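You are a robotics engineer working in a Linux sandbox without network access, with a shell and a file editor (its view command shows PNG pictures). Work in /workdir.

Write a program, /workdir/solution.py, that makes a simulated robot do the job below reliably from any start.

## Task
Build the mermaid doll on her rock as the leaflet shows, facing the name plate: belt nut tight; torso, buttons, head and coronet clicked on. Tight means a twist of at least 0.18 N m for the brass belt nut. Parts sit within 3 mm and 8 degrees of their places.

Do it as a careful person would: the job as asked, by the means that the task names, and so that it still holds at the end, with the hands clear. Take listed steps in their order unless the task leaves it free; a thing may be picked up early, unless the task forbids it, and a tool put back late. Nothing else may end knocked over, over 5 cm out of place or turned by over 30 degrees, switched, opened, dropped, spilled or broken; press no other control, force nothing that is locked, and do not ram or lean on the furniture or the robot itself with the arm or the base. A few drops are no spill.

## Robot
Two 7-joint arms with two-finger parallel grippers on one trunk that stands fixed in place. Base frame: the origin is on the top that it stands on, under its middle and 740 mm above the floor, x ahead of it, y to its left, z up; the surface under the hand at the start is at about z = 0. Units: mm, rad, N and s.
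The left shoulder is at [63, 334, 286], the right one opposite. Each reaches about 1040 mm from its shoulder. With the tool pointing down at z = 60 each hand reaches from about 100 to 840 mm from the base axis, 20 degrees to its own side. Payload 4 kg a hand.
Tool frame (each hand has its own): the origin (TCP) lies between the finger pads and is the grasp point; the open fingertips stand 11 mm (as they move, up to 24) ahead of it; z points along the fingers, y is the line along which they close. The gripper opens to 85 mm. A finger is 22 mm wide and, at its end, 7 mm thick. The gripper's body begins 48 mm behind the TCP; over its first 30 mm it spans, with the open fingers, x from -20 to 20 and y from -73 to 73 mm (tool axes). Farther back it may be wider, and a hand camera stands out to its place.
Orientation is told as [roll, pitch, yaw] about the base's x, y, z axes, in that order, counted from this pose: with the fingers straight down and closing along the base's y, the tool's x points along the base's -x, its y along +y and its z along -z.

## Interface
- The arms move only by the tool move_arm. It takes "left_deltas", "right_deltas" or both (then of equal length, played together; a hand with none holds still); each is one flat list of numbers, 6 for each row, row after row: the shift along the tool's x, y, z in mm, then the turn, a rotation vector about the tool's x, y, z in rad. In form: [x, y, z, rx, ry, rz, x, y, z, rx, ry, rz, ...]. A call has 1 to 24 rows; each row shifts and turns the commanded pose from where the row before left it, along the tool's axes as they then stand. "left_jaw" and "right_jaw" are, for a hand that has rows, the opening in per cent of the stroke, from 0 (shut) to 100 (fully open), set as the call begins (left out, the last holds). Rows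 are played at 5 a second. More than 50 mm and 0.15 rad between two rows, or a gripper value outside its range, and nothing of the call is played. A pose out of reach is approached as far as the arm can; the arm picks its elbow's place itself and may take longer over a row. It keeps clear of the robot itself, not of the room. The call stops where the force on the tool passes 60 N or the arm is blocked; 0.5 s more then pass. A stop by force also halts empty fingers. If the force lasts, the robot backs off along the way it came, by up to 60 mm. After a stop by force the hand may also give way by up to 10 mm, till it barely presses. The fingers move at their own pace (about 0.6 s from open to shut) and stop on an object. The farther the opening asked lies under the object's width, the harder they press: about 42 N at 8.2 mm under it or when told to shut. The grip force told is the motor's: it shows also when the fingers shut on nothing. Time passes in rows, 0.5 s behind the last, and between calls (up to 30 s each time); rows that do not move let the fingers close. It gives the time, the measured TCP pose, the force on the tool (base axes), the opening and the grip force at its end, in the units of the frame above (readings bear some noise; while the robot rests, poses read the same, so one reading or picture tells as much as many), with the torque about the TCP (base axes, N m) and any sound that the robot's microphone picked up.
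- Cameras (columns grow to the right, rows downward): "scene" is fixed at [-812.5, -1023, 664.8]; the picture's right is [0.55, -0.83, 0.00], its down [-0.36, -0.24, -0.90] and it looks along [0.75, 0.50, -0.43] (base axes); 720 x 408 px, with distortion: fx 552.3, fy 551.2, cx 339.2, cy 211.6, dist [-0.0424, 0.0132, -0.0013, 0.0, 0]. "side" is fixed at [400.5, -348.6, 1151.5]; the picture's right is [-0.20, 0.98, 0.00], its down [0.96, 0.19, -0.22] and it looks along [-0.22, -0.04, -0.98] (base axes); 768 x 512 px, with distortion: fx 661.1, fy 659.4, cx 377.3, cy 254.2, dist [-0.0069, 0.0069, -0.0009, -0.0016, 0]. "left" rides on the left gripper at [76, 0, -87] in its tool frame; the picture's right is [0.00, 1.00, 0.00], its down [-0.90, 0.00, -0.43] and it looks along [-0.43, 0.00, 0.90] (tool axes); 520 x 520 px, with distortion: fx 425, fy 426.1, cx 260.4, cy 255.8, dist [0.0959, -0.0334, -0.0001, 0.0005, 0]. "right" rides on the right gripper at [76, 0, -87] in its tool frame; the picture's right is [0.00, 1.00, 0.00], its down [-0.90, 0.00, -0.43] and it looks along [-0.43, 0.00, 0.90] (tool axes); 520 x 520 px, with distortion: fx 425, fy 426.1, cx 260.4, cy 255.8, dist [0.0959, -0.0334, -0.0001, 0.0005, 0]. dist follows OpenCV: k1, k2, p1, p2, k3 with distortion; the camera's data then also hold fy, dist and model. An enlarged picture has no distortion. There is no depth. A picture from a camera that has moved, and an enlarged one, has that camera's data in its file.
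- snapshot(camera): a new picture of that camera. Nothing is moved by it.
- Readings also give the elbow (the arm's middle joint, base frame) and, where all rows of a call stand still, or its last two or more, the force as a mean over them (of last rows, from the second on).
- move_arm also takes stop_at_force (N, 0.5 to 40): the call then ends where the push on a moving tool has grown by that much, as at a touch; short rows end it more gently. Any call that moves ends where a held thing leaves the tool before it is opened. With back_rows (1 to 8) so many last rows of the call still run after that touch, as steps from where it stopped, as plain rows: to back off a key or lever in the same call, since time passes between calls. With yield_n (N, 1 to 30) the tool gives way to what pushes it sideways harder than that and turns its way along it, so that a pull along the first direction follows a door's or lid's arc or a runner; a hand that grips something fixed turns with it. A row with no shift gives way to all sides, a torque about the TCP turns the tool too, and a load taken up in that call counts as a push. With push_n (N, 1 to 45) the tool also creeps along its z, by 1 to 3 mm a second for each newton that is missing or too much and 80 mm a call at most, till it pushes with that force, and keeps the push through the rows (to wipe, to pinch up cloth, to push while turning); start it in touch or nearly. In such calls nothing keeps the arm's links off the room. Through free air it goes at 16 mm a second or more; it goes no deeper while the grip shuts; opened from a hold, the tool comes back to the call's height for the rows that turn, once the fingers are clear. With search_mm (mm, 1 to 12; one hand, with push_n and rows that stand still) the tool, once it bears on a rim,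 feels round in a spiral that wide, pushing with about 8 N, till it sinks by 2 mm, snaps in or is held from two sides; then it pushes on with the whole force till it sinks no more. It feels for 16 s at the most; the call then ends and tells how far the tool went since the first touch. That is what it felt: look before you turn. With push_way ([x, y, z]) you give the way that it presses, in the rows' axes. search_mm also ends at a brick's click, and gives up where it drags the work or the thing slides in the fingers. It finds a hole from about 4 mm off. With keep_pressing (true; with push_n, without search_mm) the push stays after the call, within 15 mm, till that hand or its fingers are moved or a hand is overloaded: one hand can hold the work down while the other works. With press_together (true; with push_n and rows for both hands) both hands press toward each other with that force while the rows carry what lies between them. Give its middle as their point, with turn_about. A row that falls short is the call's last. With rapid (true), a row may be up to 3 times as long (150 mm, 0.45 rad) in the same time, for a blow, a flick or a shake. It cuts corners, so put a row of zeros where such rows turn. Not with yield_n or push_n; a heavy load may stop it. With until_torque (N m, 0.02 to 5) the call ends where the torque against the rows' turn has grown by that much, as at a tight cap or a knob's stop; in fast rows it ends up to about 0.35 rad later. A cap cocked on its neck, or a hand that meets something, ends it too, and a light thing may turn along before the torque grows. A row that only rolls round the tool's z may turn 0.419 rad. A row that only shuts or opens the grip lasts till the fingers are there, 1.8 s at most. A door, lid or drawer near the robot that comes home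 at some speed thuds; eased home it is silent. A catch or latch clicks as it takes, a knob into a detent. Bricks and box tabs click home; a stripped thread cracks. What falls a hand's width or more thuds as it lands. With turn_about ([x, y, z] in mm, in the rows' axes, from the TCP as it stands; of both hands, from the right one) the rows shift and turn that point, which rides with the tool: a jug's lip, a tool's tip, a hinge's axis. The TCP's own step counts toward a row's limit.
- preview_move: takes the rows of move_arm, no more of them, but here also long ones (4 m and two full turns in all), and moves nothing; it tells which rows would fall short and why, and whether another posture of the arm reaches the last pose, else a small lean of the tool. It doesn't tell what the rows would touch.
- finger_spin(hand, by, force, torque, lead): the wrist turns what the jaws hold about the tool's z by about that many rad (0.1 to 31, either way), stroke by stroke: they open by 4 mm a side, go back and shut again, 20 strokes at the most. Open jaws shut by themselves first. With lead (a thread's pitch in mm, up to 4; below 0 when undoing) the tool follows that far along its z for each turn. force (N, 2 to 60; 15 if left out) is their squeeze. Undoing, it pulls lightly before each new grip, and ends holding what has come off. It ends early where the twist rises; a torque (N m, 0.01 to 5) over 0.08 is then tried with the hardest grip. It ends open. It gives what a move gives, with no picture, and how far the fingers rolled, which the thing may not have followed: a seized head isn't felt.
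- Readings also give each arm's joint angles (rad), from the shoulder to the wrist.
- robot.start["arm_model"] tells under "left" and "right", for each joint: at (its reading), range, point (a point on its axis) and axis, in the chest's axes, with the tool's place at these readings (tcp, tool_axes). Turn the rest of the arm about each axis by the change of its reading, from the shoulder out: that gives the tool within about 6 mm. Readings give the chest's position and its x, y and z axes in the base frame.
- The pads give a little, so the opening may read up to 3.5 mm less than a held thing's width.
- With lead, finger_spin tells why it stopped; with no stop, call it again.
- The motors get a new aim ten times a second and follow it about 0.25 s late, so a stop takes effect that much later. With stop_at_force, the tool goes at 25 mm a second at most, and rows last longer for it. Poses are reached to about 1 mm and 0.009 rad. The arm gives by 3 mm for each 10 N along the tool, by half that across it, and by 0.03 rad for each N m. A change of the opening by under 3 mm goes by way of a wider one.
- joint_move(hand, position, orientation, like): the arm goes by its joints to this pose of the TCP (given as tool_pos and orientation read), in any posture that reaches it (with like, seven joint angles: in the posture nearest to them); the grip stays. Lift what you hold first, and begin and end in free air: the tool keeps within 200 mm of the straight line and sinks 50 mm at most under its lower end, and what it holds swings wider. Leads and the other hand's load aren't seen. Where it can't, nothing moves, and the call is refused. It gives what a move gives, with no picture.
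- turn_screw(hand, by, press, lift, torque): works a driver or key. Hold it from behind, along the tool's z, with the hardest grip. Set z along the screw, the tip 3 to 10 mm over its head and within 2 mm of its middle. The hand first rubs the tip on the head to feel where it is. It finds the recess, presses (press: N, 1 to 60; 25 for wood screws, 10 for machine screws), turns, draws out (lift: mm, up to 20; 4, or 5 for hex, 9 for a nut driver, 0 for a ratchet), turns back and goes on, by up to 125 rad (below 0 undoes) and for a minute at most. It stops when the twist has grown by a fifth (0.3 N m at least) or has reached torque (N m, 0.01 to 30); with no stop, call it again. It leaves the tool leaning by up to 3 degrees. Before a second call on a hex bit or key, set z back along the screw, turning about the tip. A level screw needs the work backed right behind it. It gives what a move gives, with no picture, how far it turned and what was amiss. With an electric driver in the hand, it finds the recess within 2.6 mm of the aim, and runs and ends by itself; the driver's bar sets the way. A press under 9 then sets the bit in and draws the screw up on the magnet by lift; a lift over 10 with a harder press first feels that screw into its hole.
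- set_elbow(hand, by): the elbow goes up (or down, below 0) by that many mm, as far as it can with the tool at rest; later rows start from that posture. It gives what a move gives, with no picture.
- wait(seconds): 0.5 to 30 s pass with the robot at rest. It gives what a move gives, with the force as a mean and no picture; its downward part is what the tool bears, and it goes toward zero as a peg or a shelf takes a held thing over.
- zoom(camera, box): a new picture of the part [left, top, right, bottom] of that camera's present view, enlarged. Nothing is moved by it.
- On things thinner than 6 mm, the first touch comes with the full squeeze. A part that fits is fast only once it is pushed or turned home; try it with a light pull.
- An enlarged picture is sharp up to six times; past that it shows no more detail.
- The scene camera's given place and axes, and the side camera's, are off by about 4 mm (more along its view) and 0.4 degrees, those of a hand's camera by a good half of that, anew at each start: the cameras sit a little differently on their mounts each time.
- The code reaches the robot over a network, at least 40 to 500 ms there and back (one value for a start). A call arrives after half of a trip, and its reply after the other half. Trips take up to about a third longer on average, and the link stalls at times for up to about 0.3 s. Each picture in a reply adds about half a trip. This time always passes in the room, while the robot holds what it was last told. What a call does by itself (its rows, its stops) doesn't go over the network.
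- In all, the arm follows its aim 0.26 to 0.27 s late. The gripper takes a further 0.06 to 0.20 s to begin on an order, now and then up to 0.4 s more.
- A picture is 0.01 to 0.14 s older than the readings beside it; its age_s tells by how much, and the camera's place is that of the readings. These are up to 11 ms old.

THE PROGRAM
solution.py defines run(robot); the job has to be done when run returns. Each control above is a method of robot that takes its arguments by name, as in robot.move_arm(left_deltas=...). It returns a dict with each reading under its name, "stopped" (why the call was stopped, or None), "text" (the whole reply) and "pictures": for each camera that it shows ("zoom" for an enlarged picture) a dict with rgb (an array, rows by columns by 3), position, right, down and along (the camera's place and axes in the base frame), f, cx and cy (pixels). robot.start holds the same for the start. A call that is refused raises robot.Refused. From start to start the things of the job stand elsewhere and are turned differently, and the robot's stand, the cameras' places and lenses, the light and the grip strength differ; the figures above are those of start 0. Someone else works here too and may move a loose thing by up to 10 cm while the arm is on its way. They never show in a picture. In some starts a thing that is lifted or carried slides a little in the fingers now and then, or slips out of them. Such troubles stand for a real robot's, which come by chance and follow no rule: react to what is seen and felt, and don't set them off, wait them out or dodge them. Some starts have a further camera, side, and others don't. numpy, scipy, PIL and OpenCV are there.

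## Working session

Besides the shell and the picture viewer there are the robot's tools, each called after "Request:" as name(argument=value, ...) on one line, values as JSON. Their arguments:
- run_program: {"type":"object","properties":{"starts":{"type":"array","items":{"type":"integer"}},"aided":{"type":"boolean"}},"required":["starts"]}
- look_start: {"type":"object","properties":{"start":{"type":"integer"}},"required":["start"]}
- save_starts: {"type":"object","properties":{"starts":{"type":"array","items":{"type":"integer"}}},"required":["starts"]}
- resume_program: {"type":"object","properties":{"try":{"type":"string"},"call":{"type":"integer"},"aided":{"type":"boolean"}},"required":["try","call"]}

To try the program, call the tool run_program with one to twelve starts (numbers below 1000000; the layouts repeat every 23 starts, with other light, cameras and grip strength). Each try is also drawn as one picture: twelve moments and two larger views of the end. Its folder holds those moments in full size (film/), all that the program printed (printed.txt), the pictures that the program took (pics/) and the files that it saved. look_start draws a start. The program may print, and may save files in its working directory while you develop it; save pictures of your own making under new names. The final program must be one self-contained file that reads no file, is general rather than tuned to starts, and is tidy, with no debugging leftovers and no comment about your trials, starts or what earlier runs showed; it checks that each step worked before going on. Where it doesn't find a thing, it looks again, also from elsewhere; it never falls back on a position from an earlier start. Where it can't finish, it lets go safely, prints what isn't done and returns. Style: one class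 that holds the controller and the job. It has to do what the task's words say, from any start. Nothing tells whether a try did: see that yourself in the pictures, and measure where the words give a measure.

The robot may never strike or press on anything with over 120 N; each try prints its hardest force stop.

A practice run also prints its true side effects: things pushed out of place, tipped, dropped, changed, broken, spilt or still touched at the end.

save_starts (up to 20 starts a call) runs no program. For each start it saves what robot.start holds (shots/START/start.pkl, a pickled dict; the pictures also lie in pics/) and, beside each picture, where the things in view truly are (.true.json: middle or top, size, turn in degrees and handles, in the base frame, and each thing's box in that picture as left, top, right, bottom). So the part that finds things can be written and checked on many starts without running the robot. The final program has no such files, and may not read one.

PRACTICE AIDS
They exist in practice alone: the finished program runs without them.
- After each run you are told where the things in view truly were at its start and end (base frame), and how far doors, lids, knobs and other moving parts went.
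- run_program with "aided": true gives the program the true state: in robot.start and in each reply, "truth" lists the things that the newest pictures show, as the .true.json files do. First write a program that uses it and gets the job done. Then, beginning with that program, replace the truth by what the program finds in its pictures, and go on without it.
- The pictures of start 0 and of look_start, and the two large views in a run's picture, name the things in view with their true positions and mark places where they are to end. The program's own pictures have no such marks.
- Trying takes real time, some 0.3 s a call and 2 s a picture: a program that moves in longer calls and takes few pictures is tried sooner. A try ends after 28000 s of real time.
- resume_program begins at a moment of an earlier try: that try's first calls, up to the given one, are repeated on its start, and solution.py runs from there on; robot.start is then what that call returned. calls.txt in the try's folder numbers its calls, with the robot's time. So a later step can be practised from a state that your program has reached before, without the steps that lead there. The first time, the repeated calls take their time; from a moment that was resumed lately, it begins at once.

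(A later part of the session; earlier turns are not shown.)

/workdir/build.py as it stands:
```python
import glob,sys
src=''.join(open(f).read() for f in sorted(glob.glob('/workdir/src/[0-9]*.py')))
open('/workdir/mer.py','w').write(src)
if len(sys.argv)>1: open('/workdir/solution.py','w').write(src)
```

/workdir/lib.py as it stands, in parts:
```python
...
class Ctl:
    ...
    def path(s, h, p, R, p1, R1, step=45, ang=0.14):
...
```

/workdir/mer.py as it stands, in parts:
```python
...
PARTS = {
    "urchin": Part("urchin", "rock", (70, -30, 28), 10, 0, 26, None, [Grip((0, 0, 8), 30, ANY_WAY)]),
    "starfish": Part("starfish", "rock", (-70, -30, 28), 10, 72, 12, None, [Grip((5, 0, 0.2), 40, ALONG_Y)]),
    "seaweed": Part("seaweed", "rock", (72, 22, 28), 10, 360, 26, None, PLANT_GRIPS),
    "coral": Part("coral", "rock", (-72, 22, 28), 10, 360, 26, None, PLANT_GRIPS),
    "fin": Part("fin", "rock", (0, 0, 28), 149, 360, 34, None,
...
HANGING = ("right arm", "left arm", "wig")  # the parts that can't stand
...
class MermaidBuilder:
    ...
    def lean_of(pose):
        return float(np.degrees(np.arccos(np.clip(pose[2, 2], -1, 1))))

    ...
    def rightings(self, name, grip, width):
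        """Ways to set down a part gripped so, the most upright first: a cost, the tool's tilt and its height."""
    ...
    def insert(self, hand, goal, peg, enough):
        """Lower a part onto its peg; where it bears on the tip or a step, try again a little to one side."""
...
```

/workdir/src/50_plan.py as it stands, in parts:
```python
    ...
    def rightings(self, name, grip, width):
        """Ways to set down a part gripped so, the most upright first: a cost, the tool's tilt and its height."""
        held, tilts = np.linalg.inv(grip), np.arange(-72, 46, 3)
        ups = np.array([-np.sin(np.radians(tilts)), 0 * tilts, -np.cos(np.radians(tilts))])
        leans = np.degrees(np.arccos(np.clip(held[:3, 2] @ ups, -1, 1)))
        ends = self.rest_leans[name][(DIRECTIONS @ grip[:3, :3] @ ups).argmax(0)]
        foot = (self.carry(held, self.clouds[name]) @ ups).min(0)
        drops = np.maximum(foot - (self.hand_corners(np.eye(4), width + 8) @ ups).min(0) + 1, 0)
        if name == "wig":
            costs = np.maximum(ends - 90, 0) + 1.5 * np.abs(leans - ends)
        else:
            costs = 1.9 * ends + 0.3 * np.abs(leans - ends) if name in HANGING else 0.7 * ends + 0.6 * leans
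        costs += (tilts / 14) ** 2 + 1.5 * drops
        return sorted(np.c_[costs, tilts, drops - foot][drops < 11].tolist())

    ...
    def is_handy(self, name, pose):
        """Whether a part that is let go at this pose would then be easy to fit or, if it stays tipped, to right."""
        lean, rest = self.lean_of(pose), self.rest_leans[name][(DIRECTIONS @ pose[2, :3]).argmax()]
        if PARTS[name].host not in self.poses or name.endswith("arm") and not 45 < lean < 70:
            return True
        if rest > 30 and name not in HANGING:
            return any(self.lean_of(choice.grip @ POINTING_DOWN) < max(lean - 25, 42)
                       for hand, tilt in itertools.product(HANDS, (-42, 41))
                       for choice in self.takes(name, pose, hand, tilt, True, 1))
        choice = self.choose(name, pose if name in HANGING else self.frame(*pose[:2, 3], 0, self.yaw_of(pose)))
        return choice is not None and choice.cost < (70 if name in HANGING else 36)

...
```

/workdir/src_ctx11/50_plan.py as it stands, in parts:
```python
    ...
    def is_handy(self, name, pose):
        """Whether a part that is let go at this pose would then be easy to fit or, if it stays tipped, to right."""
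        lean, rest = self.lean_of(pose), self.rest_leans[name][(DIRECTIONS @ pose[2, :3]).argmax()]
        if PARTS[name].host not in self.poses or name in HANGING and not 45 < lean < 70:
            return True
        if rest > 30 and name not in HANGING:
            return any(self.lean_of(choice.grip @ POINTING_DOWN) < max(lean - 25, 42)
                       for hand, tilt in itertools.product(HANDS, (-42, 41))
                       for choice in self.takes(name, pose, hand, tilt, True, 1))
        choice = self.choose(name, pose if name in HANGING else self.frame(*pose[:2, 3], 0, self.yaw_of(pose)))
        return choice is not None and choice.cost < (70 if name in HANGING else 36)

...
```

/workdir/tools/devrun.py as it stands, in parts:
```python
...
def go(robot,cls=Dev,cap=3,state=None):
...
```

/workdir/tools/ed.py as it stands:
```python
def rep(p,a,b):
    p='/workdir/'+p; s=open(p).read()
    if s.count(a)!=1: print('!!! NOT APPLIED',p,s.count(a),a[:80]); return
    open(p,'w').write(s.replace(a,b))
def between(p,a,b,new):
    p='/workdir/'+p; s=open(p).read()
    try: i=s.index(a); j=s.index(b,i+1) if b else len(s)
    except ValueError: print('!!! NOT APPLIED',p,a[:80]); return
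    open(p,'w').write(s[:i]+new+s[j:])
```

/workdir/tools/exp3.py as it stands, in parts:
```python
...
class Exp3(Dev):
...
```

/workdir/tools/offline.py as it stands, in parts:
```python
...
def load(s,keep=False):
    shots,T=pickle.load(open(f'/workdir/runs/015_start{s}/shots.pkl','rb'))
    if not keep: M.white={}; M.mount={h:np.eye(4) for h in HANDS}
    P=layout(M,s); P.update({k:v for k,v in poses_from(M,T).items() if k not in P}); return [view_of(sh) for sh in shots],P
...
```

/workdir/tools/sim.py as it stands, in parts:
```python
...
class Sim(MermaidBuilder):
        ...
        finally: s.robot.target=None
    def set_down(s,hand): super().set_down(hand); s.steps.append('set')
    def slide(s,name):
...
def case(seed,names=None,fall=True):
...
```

```bash
cd /workdir/tools; grep -n -A4 "def is_handy" ../src_ctx11/50_plan.py; python3 - <<'E'
from ed import rep
rep('src/50_plan.py','''        if name == "wig":
            costs = np.maximum(ends - 90, 0) + 1.5 * np.abs(leans - ends)
        else:
            costs = 1.9 * ends + 0.3 * np.abs(leans - ends) if name in HANGING else 0.7 * ends + 0.6 * leans
''','''        costs = 1.9 * ends + 0.3 * np.abs(leans - ends) if name in HANGING else 0.7 * ends + 0.6 * leans
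''')
rep('src/50_plan.py','''        if PARTS[name].host not in self.poses or name.endswith("arm") and not 45 < lean < 70:
''','''        if PARTS[name].host not in self.poses or name in HANGING and not 45 < lean < 70:
''')
rep('tools/sim.py','''    def set_down(s,hand): super().set_down(hand); s.steps.append('set')''','''    def set_down(s,hand): n=s.load[hand].name; super().set_down(hand); s.steps.append('set'+(str((s.missing[n][2,:3]*100).round()) if n=='wig' else ''))''')
E
cd ..; python3 build.py; cd tools; (timeout 80 python3 sim.py 0 8 wig > /tmp/simA.txt 2>&1 &); timeout 80 python3 sim.py 8 16 wig > /tmp/simB.txt 2>&1; cut -c1-300 /tmp/simA.txt /tmp/simB.txt
```

```text
207:    def is_handy(self, name, pose):
208-        """Whether a part that is let go at this pose would then be easy to fit or, if it stays tipped, to right."""
209-        lean, rest = self.lean_of(pose), self.rest_leans[name][(DIRECTIONS @ pose[2, :3]).argmax()]
210-        if PARTS[name].host not in self.poses or name in HANGING and not 45 < lean < 70:
211-            return True
ok   0 L19 wig tray gap 2 at [242.  18.] | . <90> L0/10 set[-44.  55.  71.] . <46> L-15/19 put31 |  6s
ok   1 L10 wig tray gap 12 at [140.  22.] | . <89> L15/21 set[  3. -13.  99.] . <46> L-15/20 put31 |  5s
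ok   2 L19 wig tray gap 6 at [216.   6.] | . <89> L15/18 set[  3. -13.  99.] . <46> L-15/20 put31 |  5s
ok   3 L18 wig tray gap 14 at [240. -27.] | . <90> L-15/17 set[-36.  46.  81.] . <46> L-15/19 put31 |  5s
ok   4 L16 wig tray gap 6 at [144. -68.] | . <89> L15/24 set[ -4. -18.  98.] . <46> L-15/22 put31 |  5s
ok   5 L15 wig tray gap 11 at [252.  23.] | . <89> RAKE . <89> L15/26 set[ -4. -18.  98.] . <46> L-15/23 put31 |  9s
ok   8 L16 wig tray gap 8 at [298.   9.] | . <90> RAKE . <90> L15/24 set[-36.  46.  81.] . <46> L-15/24 put31 |  8s
ok   9 L9 wig tray gap 2 at [216.  15.] | . <90> L-30/48 put60 |  2s
ok   10 L17 wig tray gap 5 at [180.  13.] | . <89> L-15/34 set[ 12. -51.  85.] . <89> L-60/56 put29 |  4s
ok   11 L3 wig tray gap 3 at [117. -18.] | . <89> L0/11 set[-22. -98.   2.] . <89> L15/20 set[ -4. -18.  98.] . <46> L-15/20 put31 |  8s
ok   12 L14 wig rock gap 9 at [-29.  76.] | . . <90> L47/58 put43 |  3s
ok   13 L20 wig rock gap 25 at [13. 94.] | . <90> R15/18 set[39. 49. 78.] . <46> R0/24 put46 |  6s
ok   14 L3 wig tray gap 2 at [156.   7.] | . <89> L15/22 set[ -4. -18.  98.] . <46> L-15/20 put31 |  5s
ok   15 L21 wig tray gap 8 at [150.  -4.] | . <90> R41/60 put49 |  2s
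```

```bash
cd /workdir/tools; pkill -f sim.py; cat > /tmp/sweep.sh <<'E'
#!/bin/bash
# sweep.sh from to words
a=$1; b=$2; shift; shift
seq $a $b | xargs -P2 -I{} sh -c "timeout 40 python3 /workdir/tools/sim.py {}, $* || echo TIME {}" 2>&1 | cut -c1-230
E
chmod +x /tmp/sweep.sh; /tmp/sweep.sh 100 139; /tmp/sweep.sh 1 8 torso
```

```text
ok   100 L17 urchin table gap 25 at [-120.  103.] | . <0> L0/7 put0 |  1s
ok   101 L7 starfish table gap 19 at [-229.   19.] | . <180> R41/76 set . <0> R0/7 put0 |  2s
ok   102 L10 seaweed table gap 29 at [-159.   -4.] | . <91> R15/17 set . <0> R-6/16 put6 |  3s
ok   103 L12 coral table gap 24 at [-191.  -44.] | . <88> L30/16 set . <0> L-6/16 put6 |  2s
ok   105 L6 purple ta rock gap 2 at [-55.  -4.] | . <126> L0/202 set . <72> L-15/9 set . <0> L-6/7 put6 |  2s
ok   104 L16 fin rock gap 21 at [-17.  82.] | . <177> L47/23 set . <0> R34/27 put34 |  3s
ok   106 L12 blue tail table gap 24 at [-179.  170.] | . <0> L0/8 put0 |  1s
ok   108 L0 green tai table gap 60 at [-203.   60.] | . <180> R47/22 set . <0> R-6/12 put6 |  4s
ok   109 L12 frill table gap 2 at [-116.   67.] | . <0> L0/7 put0 |  1s
ok   107 L2 teal tail table gap 2 at [-142.   30.] | . <71> gree:L0/5 slid gree:L-6/4 slid gree:L-12/6 slid L0/204 set . <0> L-26/17 put26 | UNREACH@leave>let_go:0 UNREACH@grasp>travel:0 wide@travel>swing:239 11s
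ok   110 L13 nut table gap 60 at [-265.   72.] | . <90> R-30/19 set . <0> L0/4 put0 |  2s
ok   111 L10 torso tray gap 3 at [120.  57.] | . <82> L15/71 set L0/6 put0 |  3s
ok   113 L6 left arm tray gap 2 at [244.  87.] | . <60> L41/64 put20 |  1s
ok   112 L4 right arm tray gap 2 at [155.  17.] | . <60> L0/14 set . <60> R41/41 put20 |  5s
ok   114 L3 right but tray gap 41 at [  99. -104.] | . <89> L0/7 set . <0> L0/7 put0 |  4s
ok   115 L14 left butt rock gap 2 at [ 92. -22.] | . <89> RAKE . <89> L41/20 set . <0> L0/10 put0 |  7s
ok   116 L5 necklace rock gap 2 at [47. 17.] | . . . <180> L-60/54 set . <0> L0/8 put0 | HIT seaweed@grasp>grasp:-3 HIT seaweed@move_out>lift:-3 7s
ok   117 L3 head tray gap 6 at [188. -61.] | . <85> L0/18 set . <0> L0/13 put0 |  4s
ok   118 L8 wig tray gap 2 at [166. -14.] | . <90> R0/11 set[46. 58. 67.] . <46> R0/26 put46 |  7s
ok   120 L7 urchin table gap 40 at [-360.  203.] | . <0> L0/6 put0 |  1s
ok   121 L6 starfish table gap 17 at [-172.  -81.] | . <0> R0/9 put0 |  1s
ok   119 L9 coronet rock gap 2 at [74. -1.] | . <180> R-52/88 set . <83> L-15/7 set . <0> L0/4 put0 | HIT seaweed@move_out>lift:-3 14s
ok   122 L19 seaweed table gap 10 at [-257. -117.] | . <95> cora:L34/27 slid cora:R-26/17 slid L41/46 set . <95> L41/29 set . <0> L0/15 put0 | ROOM@park>travel:-3 UNREACH@park>travel:0 ROOM@travel>swing:-11 wide@travel>swing:603 6
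ok   123 L0 coral table gap 39 at [-211. -165.] | . <94> RAKE . <94> L-60/39 set . <0> L-12/20 put12 |  3s
ok   125 L10 purple ta table gap 2 at [-121.  -13.] | . <72> gree:L0/3 slid gree:R0/5 slid gree:R0/4 slid L-60/201 set R0/8 put0 |  11s
ok   126 L6 blue tail rock gap 2 at [-39.  15.] | . <180> L15/27 set . <71> L-15/9 set . <0> L-6/7 put6 |  4s
ok   127 L11 teal tail table gap 3 at [-233.   84.] | . <180> L47/26 set . <71> R47/30 set L0/7 put0 |  7s
ok   128 L16 green tai table gap 60 at [-186.   98.] | . <77> R-30/17 set R-6/7 put6 |  2s
ok   129 L12 frill table gap 60 at [-178.  112.] | . <0> L0/4 put0 |  1s
ok   130 L16 nut table gap 60 at [-317.   81.] | . <0> L0/4 put0 |  1s
ok   124 L20 fin rock gap 2 at [-32. -60.] | . <0> RAKE . <0> RAKE . <0> R47/26 set L-15/12 set R34/30 put34 | ROOM@go_and_see>travel:-5 ROOM@travel>swing:-5 36s
ok   131 L10 torso tray gap 4 at [155.  63.] | . <87> L30/30 set . <0> R0/11 put0 |  3s
ok   133 L12 left arm tray gap 2 at [181.  27.] | . <60> L0/30 set . <60> R41/48 put19 |  4s
ok   132 L19 right arm rock gap 18 at [83. 57.] | . <60> RAKE . <60> L-42/47 put19 |  9s
ok   135 L10 left butt tray gap 52 at [161. -52.] | . <0> L0/6 put0 |  1s
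ok   134 L18 right but table gap 8 at [129.  -9.] | . <89> L0/24 set . <0> L0/7 put0 |  4s
ok   136 L22 necklace tray gap 60 at [ 208. -126.] | . <180> R47/23 set . <0> R0/8 put0 |  2s
ok   137 L11 head tray gap 5 at [189. -30.] | . <85> L0/3 set . <0> L0/7 put0 |  11s
ok   138 L14 wig rock gap 18 at [-49.  46.] | . <89> RAKE . <89> R15/219 set[ -4. -18.  98.] . <46> R-15/24 put31 |  12s
ok   139 L10 coronet table gap 2 at [130.  -9.] | . <83> RAKE . <83> L-15/43 set . <0> L0/4 put0 |  6s
ok   1 L10 starfish table gap 2 at [-100.  -67.] | . <180> R0/7 set . <180> L47/66 set . <0> L-6/18 put6 |  3s
ok   2 L19 seaweed table gap 10 at [-235. -117.] | . <96> cora:R-32/20 slid R0/22 set . <96> L30/26 set . <0> L0/15 put0 |  5s
ok   4 L16 fin table gap 28 at [-152.  -11.] | . <0> R0/9 slid R-26/24 put26 |  3s
ok   5 L15 purple ta rock gap 2 at [-23.   1.] | . <73> RAKE . <73> R-30/26 set . <0> R-26/17 put26 |  5s
ok   6 L10 blue tail table gap 2 at [-137.   97.] | . <180> R-42/22 set . <71> L30/16 set L-6/7 put6 | UNREACH@set_down>set_down:0 UNREACH@leave>let_go:0 5s
ok   7 L21 teal tail table gap 33 at [-183.  -26.] | . <71> L30/16 set L0/5 put0 |  1s
ok   8 L16 green tai table gap 60 at [ -92. -165.] | . <77> R-30/16 set R6/10 put6 |  3s
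FAIL 3 L18 coral table gap 2 at [-175.  -29.] | . <94> fin:R0/15 slid R0/10 set . <94> R-15/10 set . <94> R-30/16 set . <94> R-30/16 set . <94> R-30/16 set !there is no free grip on the coral. . <94> R-30/16 set . <94> R-30/16 set
```

```bash
cd /workdir/tools; cat > /tmp/prof2.py <<'E'
import sys; sys.path.insert(0,'/workdir/tools')
from sim import *
o=Sim.choose_place
def cp(s,hand):
    name,held,w=s.load[hand]; print([np.round(r).tolist() for r in s.rightings(name,np.linalg.inv(held),w)[:6]]); T=o(s,hand); print('tilt %.0f lean %.0f'%(np.degrees(np.arcsin(-T[2,0])),s.lean_of(T@held)),((T@held)[2,:3]*100).round(),flush=True); return T
Sim.choose_place=cp
case(int(sys.argv[1]))
E
timeout 14 python3 /tmp/prof2.py 3 | head -12; /tmp/sweep.sh 1 8 x torso
```

```text
[[93.0, -72.0, 29.0], [100.0, -69.0, 24.0], [101.0, -66.0, 21.0], [104.0, -60.0, 23.0], [104.0, -57.0, 24.0], [104.0, -63.0, 22.0]]
tilt -72 lean 22 [-20.  32.  93.]
[[115.0, -54.0, 24.0], [115.0, -51.0, 25.0], [115.0, -57.0, 23.0], [115.0, -48.0, 25.0], [115.0, -60.0, 22.0], [115.0, -45.0, 26.0]]
tilt -54 lean 55 [-44.  69.  57.]
[[122.0, -60.0, 23.0], [122.0, -57.0, 24.0], [122.0, -63.0, 22.0], [122.0, -54.0, 25.0], [122.0, -66.0, 22.0], [122.0, -51.0, 25.0]]
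tilt -60 lean 64 [-48.  76.  44.]
[[122.0, -60.0, 23.0], [122.0, -57.0, 24.0], [122.0, -63.0, 22.0], [122.0, -54.0, 25.0], [122.0, -66.0, 22.0], [122.0, -51.0, 25.0]]
tilt -60 lean 64 [-49.  76.  44.]
[[122.0, -60.0, 23.0], [122.0, -57.0, 24.0], [122.0, -63.0, 22.0], [122.0, -54.0, 25.0], [122.0, -66.0, 22.0], [122.0, -51.0, 25.0]]
tilt -60 lean 64 [-49.  76.  44.]
[[122.0, -60.0, 23.0], [122.0, -57.0, 24.0], [122.0, -63.0, 22.0], [122.0, -54.0, 25.0], [122.0, -66.0, 22.0], [122.0, -51.0, 25.0]]
tilt -60 lean 64 [-49.  76.  44.]
ok   2 L19 torso table gap 3 at [100. -56.] | . <63> L-15/10 set R12/25 put12 |  3s
ok   1 L10 torso table gap 4 at [-97. 118.] | . <87> L15/23 set . <0> L0/6 put0 |  3s
ok   4 L16 torso tray gap 11 at [155.   5.] | . <98> L30/30 set L0/6 put0 |  2s
ok   3 L18 torso tray gap 2 at [183.  33.] | . <98> R15/22 set . <0> L0/5 put0 |  7s
ok   5 L15 torso tray gap 2 at [156.  76.] | . <87> L15/126 set . <0> L0/6 put0 |  4s
ok   6 L10 torso tray gap 2 at [140.  -7.] | . <98> L30/32 set L0/6 put0 |  2s
ok   7 L21 torso tray gap 2 at [121.  48.] | . <98> L30/36 set L0/6 put0 |  2s
ok   8 L16 torso tray gap 3 at [146.  20.] | . <98> L30/31 set L0/6 put0 |  2sTraceback (most recent call last):
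  File "/tmp/prof2.py", line 7, in <module>
    case(int(sys.argv[1]))
    ~~~~^^^^^^^^^^^^^^^^^^
  File "/workdir/tools/sim.py", line 155, in case
    print('%s %d L%d %s %s | %s | %s %.0fs'%('ok  ' if ok else 'FAIL',seed,s,name[:9],where,' '.join(M.steps),' '.join(R.flags),time.time()-t),flush=True)
    ~~~~~^^^^^^^^^^^^^^^^^^^^^^^^^^^^^^^^^^^^^^^^^^^^^^^^^^^^^^^^^^^^^^^^^^^^^^^^^^^^^^^^^^^^^^^^^^^^^^^^^^^^^^^^^^^^^^^^^^^^^^^^^^^^^^^^^^^^^^^^^^^^^^^^^
BrokenPipeError: [Errno 32] Broken pipe
Exception ignored on flushing sys.stdout:
BrokenPipeError: [Errno 32] Broken pipe
```

```bash
cd /workdir; cat tools/exp3.py; cat solution.py; cat tools/devrun.py | head -120
```

```text
"""Drop tests like the real slips: in the lift ('name!') or on the way ('name?')."""
from devrun import *
from exp2 import which,SHORT
class Exp3(Dev):
    plans={}; limit=1500; dropping=''; seed=0
    def build(s):
        k=which(s.robot); plan=s.plans[k].split(); s.log('PLAN',k,plan); s.rng=np.random.default_rng(k+s.seed)
        s.attempt(s.survey)
        for word in plan:
            name=SHORT[word.strip('!?')]; s.dropping=word[-1] if word[-1] in '!?' else ''
            if s.readings['time']>s.limit: print('no time for',word); break
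            if not s.within(400,s.attempt,s.add,name): s.within(30,s.recover)
            while s.struck and name in s.fitted: s.within(200,s.attempt,s.add,s.struck.pop())
            if s.load[s.hand]: s.within(100,s.attempt,s.set_down,s.hand)
            s.deadline=np.inf
            if s.load[s.hand]: s.jaws(s.hand,85); s.load[s.hand]=None
            if name not in s.fitted:
                print('FAILED',name); s.log('FAILED',name)
                if name in ('torso','head') and name not in s.mounted: break
        s.within(100,s.attempt,s.finish)
    def drop(s,hand,goal):
        s.dropping=''; s.log(' DROP',s.load[hand].name,'at',s.aim[hand][:3,3])
        s.move(hand,goal,step=np.linalg.norm((goal-s.aim[hand])[:3,3])/4+0.1,opening=s.opening(hand)+4); s.rise(hand,25); s.jaws(hand,0)
        raise Setback('dropped on purpose')
    def lift(s,name,choice):
        super().lift(name,choice)
        if s.dropping=='!':
            s.rise(choice.hand,-s.rng.uniform(5,35),step=8); s.drop(choice.hand,s.shifted(s.aim[choice.hand],UP*20))
    def put(s,hand):
        name=s.load[hand].name
        if s.dropping=='?':
            a,b=s.aim[hand],s.seat(name); way=(b-a)[:3,3]*[1,1,0]; points=s.obstacles(); w=s.load[hand].width
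            for k in range(60):
                P=s.shifted(a,way*s.rng.uniform(0.05,0.55)+UP*(s.rng.uniform(150,310)-a[2,3])); Q=s.shifted(P,way/np.linalg.norm(way)*30)
                if s.is_free(hand,[P,Q,s.shifted(Q,UP*25)],w,points,20): s.travel(hand,P); s.drop(hand,Q)
        super().put(hand)
import sys; sys.path.insert(0,'/workdir/tools')
from exp3 import *
Exp3.plans={
 0:'torso rarm! larm? rbutton! necklace? head wig! coronet?',
 3:'torso! rarm? larm! lbutton? necklace! head wig? coronet!',
 9:'torso rarm larm rbutton? lbutton! necklace? head! wig! coronet!',
 11:'torso rarm! larm! necklace! head? wig? coronet?',
 13:'torso? rarm? larm? rbutton! necklace! head wig! coronet?',
 20:'torso! larm! lbutton! necklace! head! wig? coronet!',
 14:'torso head! coronet! rarm! rbutton? larm? lbutton?',
 21:'torso head wig! coronet! rarm? rbutton! larm! lbutton!',
 8:'urchin! starfish! seaweed! coral? fin! purple! blue? nut!',
 16:'urchin? starfish? seaweed? coral! fin? purple? teal! frill!',
 19:'fin! purple! blue! teal? green! frill? nut? seaweed! coral!',
 5:'urchin! starfish! seaweed! coral! fin purple? blue! green? nut!',
}
def run(robot): go(robot,Exp3,cap=200)
"""Development wrapper: logs to log.txt, keeps pictures and states."""
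import os; os.environ['OMP_NUM_THREADS']=os.environ['OPENBLAS_NUM_THREADS']='1'
import sys; sys.path.insert(0,'/workdir'); sys.path.insert(0,'/workdir/tools')
import shutil,time,pickle,traceback,re,inspect
shutil.copy('/workdir/mer.py','mer_used.py'); sys.path.insert(0,os.getcwd())
from mer_used import *
import mer_used
cv2.setNumThreads(1)
np.set_printoptions(precision=1,suppress=True,linewidth=200)
STATE=('fallen','poses','load','missing','taken','fitted','struck','raked','blanks','mounted','fast','room','aim','hand','mount','white','failed')
class Dev(MermaidBuilder):
    def __init__(s,robot):
        if 'left_tool_pos' not in robot.start: robot.start.update(robot.wait(seconds=0.5))
        if not all(h in robot.start.get('pictures',{}) for h in HANDS): robot.start['pictures']={h:robot.snapshot(camera=h)['pictures'][h] for h in HANDS}
        super().__init__(robot); s.n=0; s.k=0; s.t0=time.time(); s.f=open('log.txt','w'); os.makedirs('v',exist_ok=True); s.tag='survey'; s.truth={}
        mer_used.print=lambda *a:(s.log(*a),print(*a) if not str(a[0]).startswith('Setback') else None)
    def log(s,*a): print('[%d %.0fs]'%(s.n,s.readings.get('time',0)),*a,file=s.f,flush=True)
    def call(s,control,**a):
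        r=super().call(control,**a); s.n+=1; who=[f.function for f in inspect.stack(0)[1:5] if f.function not in('move','rise','call','check','jaws')][:1]
        for t in r.get('truth') or []: s.truth[t['name']]=t
        if control not in('zoom','snapshot'):
            ex={k:v for k,v in r.items() if v is not None and not k.startswith(('left_','right_','chest','stopped','left joints','right joints')) and k not in('text','time','pictures','truth','stops so far')}
            st=(r.get('stopped') or '').replace('the force on the tool changed by as much as was asked','FORCE').split('; the commanded')[0]
            if st or ex or control=='finger_spin': s.log('  ',who,control,st[:160],ex or '','F',s.force(s.hand),'w %.1f z %.1f'%(s.opening(s.hand),s.tool(s.hand)[2,3]))
        return r
    def make_view(s,hand,picture):
        v=super().make_view(hand,picture); s.k+=1; v['k']=s.k
        d=dict(picture); d['rgb']=cv2.imencode('.jpg',picture['rgb'],[1,95])[1]
        pickle.dump(dict(hand=hand,picture=d,opening=s.opening(hand),tag=s.tag,state={k:getattr(s,k) for k in STATE}|{'load':{h:l and tuple(l) for h,l in s.load.items()}},truth=s.readings.get('truth')),open('v/%03d.pkl'%s.k,'wb'))
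        return v
    def fit(s,*a,**k):
        m=super().fit(*a,**k); s.last=m; s.scores=getattr(s,'scores',[])[-5:]+[m.score]; return m
    def d(s,a,b): 
        t=s.untwist(np.linalg.inv(s.upright(a))@b)-s.untwist(np.linalg.inv(s.upright(a))@a); return str(t*[1,1,1,57.3,57.3,57.3])
    def examine(s,hand,name,guess,doubt,turns):
        m,v=super().examine(hand,name,guess,doubt,turns); s.log(' examine #%d'%s.k,hand[0],name,'%.2f'%m.score,m.pose[:3,3],'%.0f'%s.yaw_of(m.pose),'d',s.d(guess,m.pose)); return m,v
    def recognise(s,hand,view,name):
        super().recognise(hand,view,name)
        if name in('rock','tray'): s.log(' recognise',name,name in s.poses,np.array(getattr(s,'scores',[]))*100)
    def calibrate(s,hand):
        super().calibrate(hand); s.log(' calibrate',hand,'%.2f'%s.last.score,s.untwist(s.mount[hand])*[1,1,1,1e3,1e3,1e3],s.poses['rock'][:2,3],'%.1f'%s.yaw_of(s.poses['rock']))
    def grasp(s,name,c,*a):
        s.log(' grasp',name,c.hand,'cost %.0f tilt %.0f w %d lean %.0f'%(c.cost,np.degrees(np.arcsin(-((s.poses[name]@c.grip)[2,0]))),c.width,s.lean_of(s.poses[name])),*a); super().grasp(name,c,*a)
    def set_down(s,hand):
        n=s.load[hand].name; s.log(' SET_DOWN',n); super().set_down(hand); P=s.poses.get(n,s.missing[n]); s.log(' set',P[:3,3],'lean %.0f'%s.lean_of(P),n in s.poses)
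    def slide(s,name):
        r=super().slide(name); s.log(' SLIDE',name,r); return r
    def turn_part(s,name,t): s.log(' TURN_PART',name,'%.1f'%t); super().turn_part(name,t)
    def recognise_lying(s,hand,view,name):
        t=time.process_time(); k=view['k']; super().recognise_lying(hand,view,name); P=s.poses.get(name)
        s.log(' LYING #%d-%d'%(k,s.k),name,'none' if P is None else '%s lean %.0f'%(s.middle(name,P),s.lean_of(P)),np.array(s.scores)*100,'cpu %.0f'%(time.process_time()-t),s.told(name))
    def told(s,name):
        from layouts import NAMES
        return [(t['centre'],t['yaw'],t.get('size')) for k,t in s.truth.items() if NAMES.get(k,k)==name]
    def jaws(s,hand,o):
        z=s.aim[hand][2,3]; super().jaws(hand,o); s.log(' jaws %.0f: w %.1f grip %.0f dz %.1f'%(o,s.opening(hand),s.readings[hand+'_grasp_force'],s.tool(hand)[2,3]-z),s.force(hand))
    def travel(s,hand,goal,opening=None):
        super().travel(hand,goal,opening)
        if not s.is_upright(hand): s.log(' NOT UPRIGHT',hand,np.array(s.readings[hand+'_joint angles']),s.posture(hand,s.tool(hand)))
    def arrive(s,hand,goal,reply):
        try: super().arrive(hand,goal,reply)
        except Setback: s.log(' short',goal[:3,3],s.tool(hand)[:3,3],np.array(s.readings[hand+'_joint angles']),s.posture(hand,goal),reply['text'][:300]); raise
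    def see_load(s,hand,free=False):
        a=s.load[hand].pose; v=super().see_load(hand,free); b=s.load[hand].pose; T=v['tool']@b; n=s.load[hand].name
        e=np.r_[(b-a)[:3,3],np.degrees(s.untwist(b@np.linalg.inv(a))[3:])]
        rel=(T[:3,3]-s.seat(n)[:3,3]) if PARTS[n].host in s.poses and not free else ''
        s.log(' load #%d'%s.k,'%.2f/%.2f'%tuple(s.scores[-2:]),e,'w %.1f'%s.opening(hand),'to seat',rel); return v
    def see_doll(s,hand,*w):
        a=s.poses['rock']
        try: super().see_doll(hand,*w)
        finally: s.log(' doll #%d %.2f'%(s.k,s.last.score),s.d(a,s.last.pose))
    def see_peg(s,hand,name):
        h=PARTS[name].host; a=s.poses[h]; super().see_peg(hand,name); s.log(' peg #%d'%s.k,np.array(s.scores[-2:])*100,s.d(a,s.poses[h]))
    def lower(s,hand,goal,peg):
        r=super().lower(hand,goal,peg); s.log(' lower left %.1f of %d'%(r,peg),'F',s.force(hand)); return r
    def press(s,hand,name):
        z=s.tool(hand)[2,3]; super().press(hand,name); s.log(' press',name in s.fast,'dz %.1f'%(s.tool(hand)[2,3]-z))
    def take_off(s,name): s.log(' TAKE_OFF',name); super().take_off(name)
    def push_down(s,name): s.log(' PUSH_DOWN',name); super().push_down(name)
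    def turn_fin(s,t): s.log(' TURN_FIN %.1f'%t); super().turn_fin(t)
    def rake(s,name):
        r=super().rake(name); s.log(' RAKE',name,r); return r
    def poke(s,*a,**k):
        h,t=super().poke(*a,**k); s.log(' poke',h,'tilt %.0f'%np.degrees(np.arcsin(-t[2,0]))); return h,t
    def inspect(s,name):
        try: r=super().inspect(name)
        except Setback: s.log(' inspect #%d'%s.k,np.array(s.scores)*100); raise
        s.log(' INSPECT #%d'%s.k,name,'%.2f'%max(s.scores[-1:]),'height %.1f lean %.1f turn %.1f'%(r[0],s.lean_of(s.poses[name]),r[1]),'xy',(s.poses[name]-s.seat(name))[:2,3]); return r
    def add(s,name):
        s.tag=name; s.save(name); s.log('==',name,'real %.0f cpu %.0f'%(time.time()-s.t0,time.process_time())); super().add(name)
    def save(s,tag):
        pickle.dump(({k:getattr(s,k) for k in STATE}|{'load':{h:l and tuple(l) for h,l in s.load.items()}},s.n),open('state_%s_%d.pkl'%(tag.replace(' ','_'),s.n),'wb'))
    def restore(s,path):
        st,s.n=pickle.load(open(path,'rb')); s.__dict__.update(st); s.load={h:l and Load(*l) for h,l in s.load.items()}
        if 'mounted' not in st:
            s.mounted=list(s.fitted)
            for n in s.fitted[4:]: s.poses[n]=s.seat(n)
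    cap=3; tmax=1e9
    def survey(s):
        if not s.fitted: super().survey()
    def attempt(s,step,*a):
        return super().attempt(step,*a)
    def recover(s,*a):
        super().recover(*a); s.cap-=1
        if s.cap<0: raise Quit()
    def search(s,*names):
        s.log(' search',names); t=s.tmax; s.tmax=min(t,s.readings['time']+400)
        try: super().search(*names)
        finally: s.tmax=t
    def snapshot(s,hand):
        if s.readings['time']>s.tmax: raise Quit()
        return super().snapshot(hand)
class Quit(Exception): pass
def go(robot,cls=Dev,cap=3,state=None):
    s=cls(robot); s.cap=cap
    try:
        if state: s.restore(state)
        s.build()
    except Quit: s.log('QUIT'); print('quit at',s.tag)
    except Exception: s.log(traceback.format_exc()); print(traceback.format_exc()[-400:])
```

```bash
cd /workdir; grep -n -A8 "def which" tools/exp2.py | cut -c1-220; cat > solution.py <<'E'
import sys; sys.path.insert(0,'/workdir/tools')
from exp3 import *
Exp3.seed=50; Exp3.limit=1250
Exp3.plans={
 0:'torso! head wig! rarm? rbutton? coronet!',
 3:'torso? head wig! larm! lbutton! necklace!',
 9:'torso! head wig? rarm! rbutton! coronet!',
 21:'torso! rarm! larm? rbutton! lbutton? head wig?',
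 20:'torso? head wig? larm? lbutton? rarm!',
 14:'torso? head? wig! rarm? larm! lbutton!',
 8:'urchin? starfish? seaweed? coral! fin? purple? blue! teal?',
 16:'urchin! starfish! seaweed! coral? fin! purple! blue? green!',
 2:'fin! purple! blue? teal! green? frill! nut? urchin! starfish!',
 5:'urchin? starfish? fin? purple! blue teal! green! frill? nut?',
 10:'starfish! coral! fin purple? blue! teal? green? frill!',
 7:'urchin! seaweed? coral? fin! purple blue! teal! green? nut!',
}
def run(robot): go(robot,Exp3,cap=200)
E
cp solution.py tools/drop030.py; awk 'length>120' mer.py
```

```text
4:def which(robot):
5-    best=[]
6-    for f in glob.glob('/workdir/shots/*/start.pkl'):
7-        d=pickle.load(open(f,'rb')); best.append((np.linalg.norm(np.array(d['left_tool_pos'])-robot.start['left_tool_pos'])+np.linalg.norm(np.array(d['right_tool_pos'])-robot.start['right_tool_pos']),int(f.split('/')[-
8-    return min(best)[1]
9-SHORT={n.replace('right ','r').replace('left ','l').split()[0]:n for n in PARTS}
10-class Exp(Lenient):
11-    plans={}; limit=1300; dropping=None
12-    def build(s):
```

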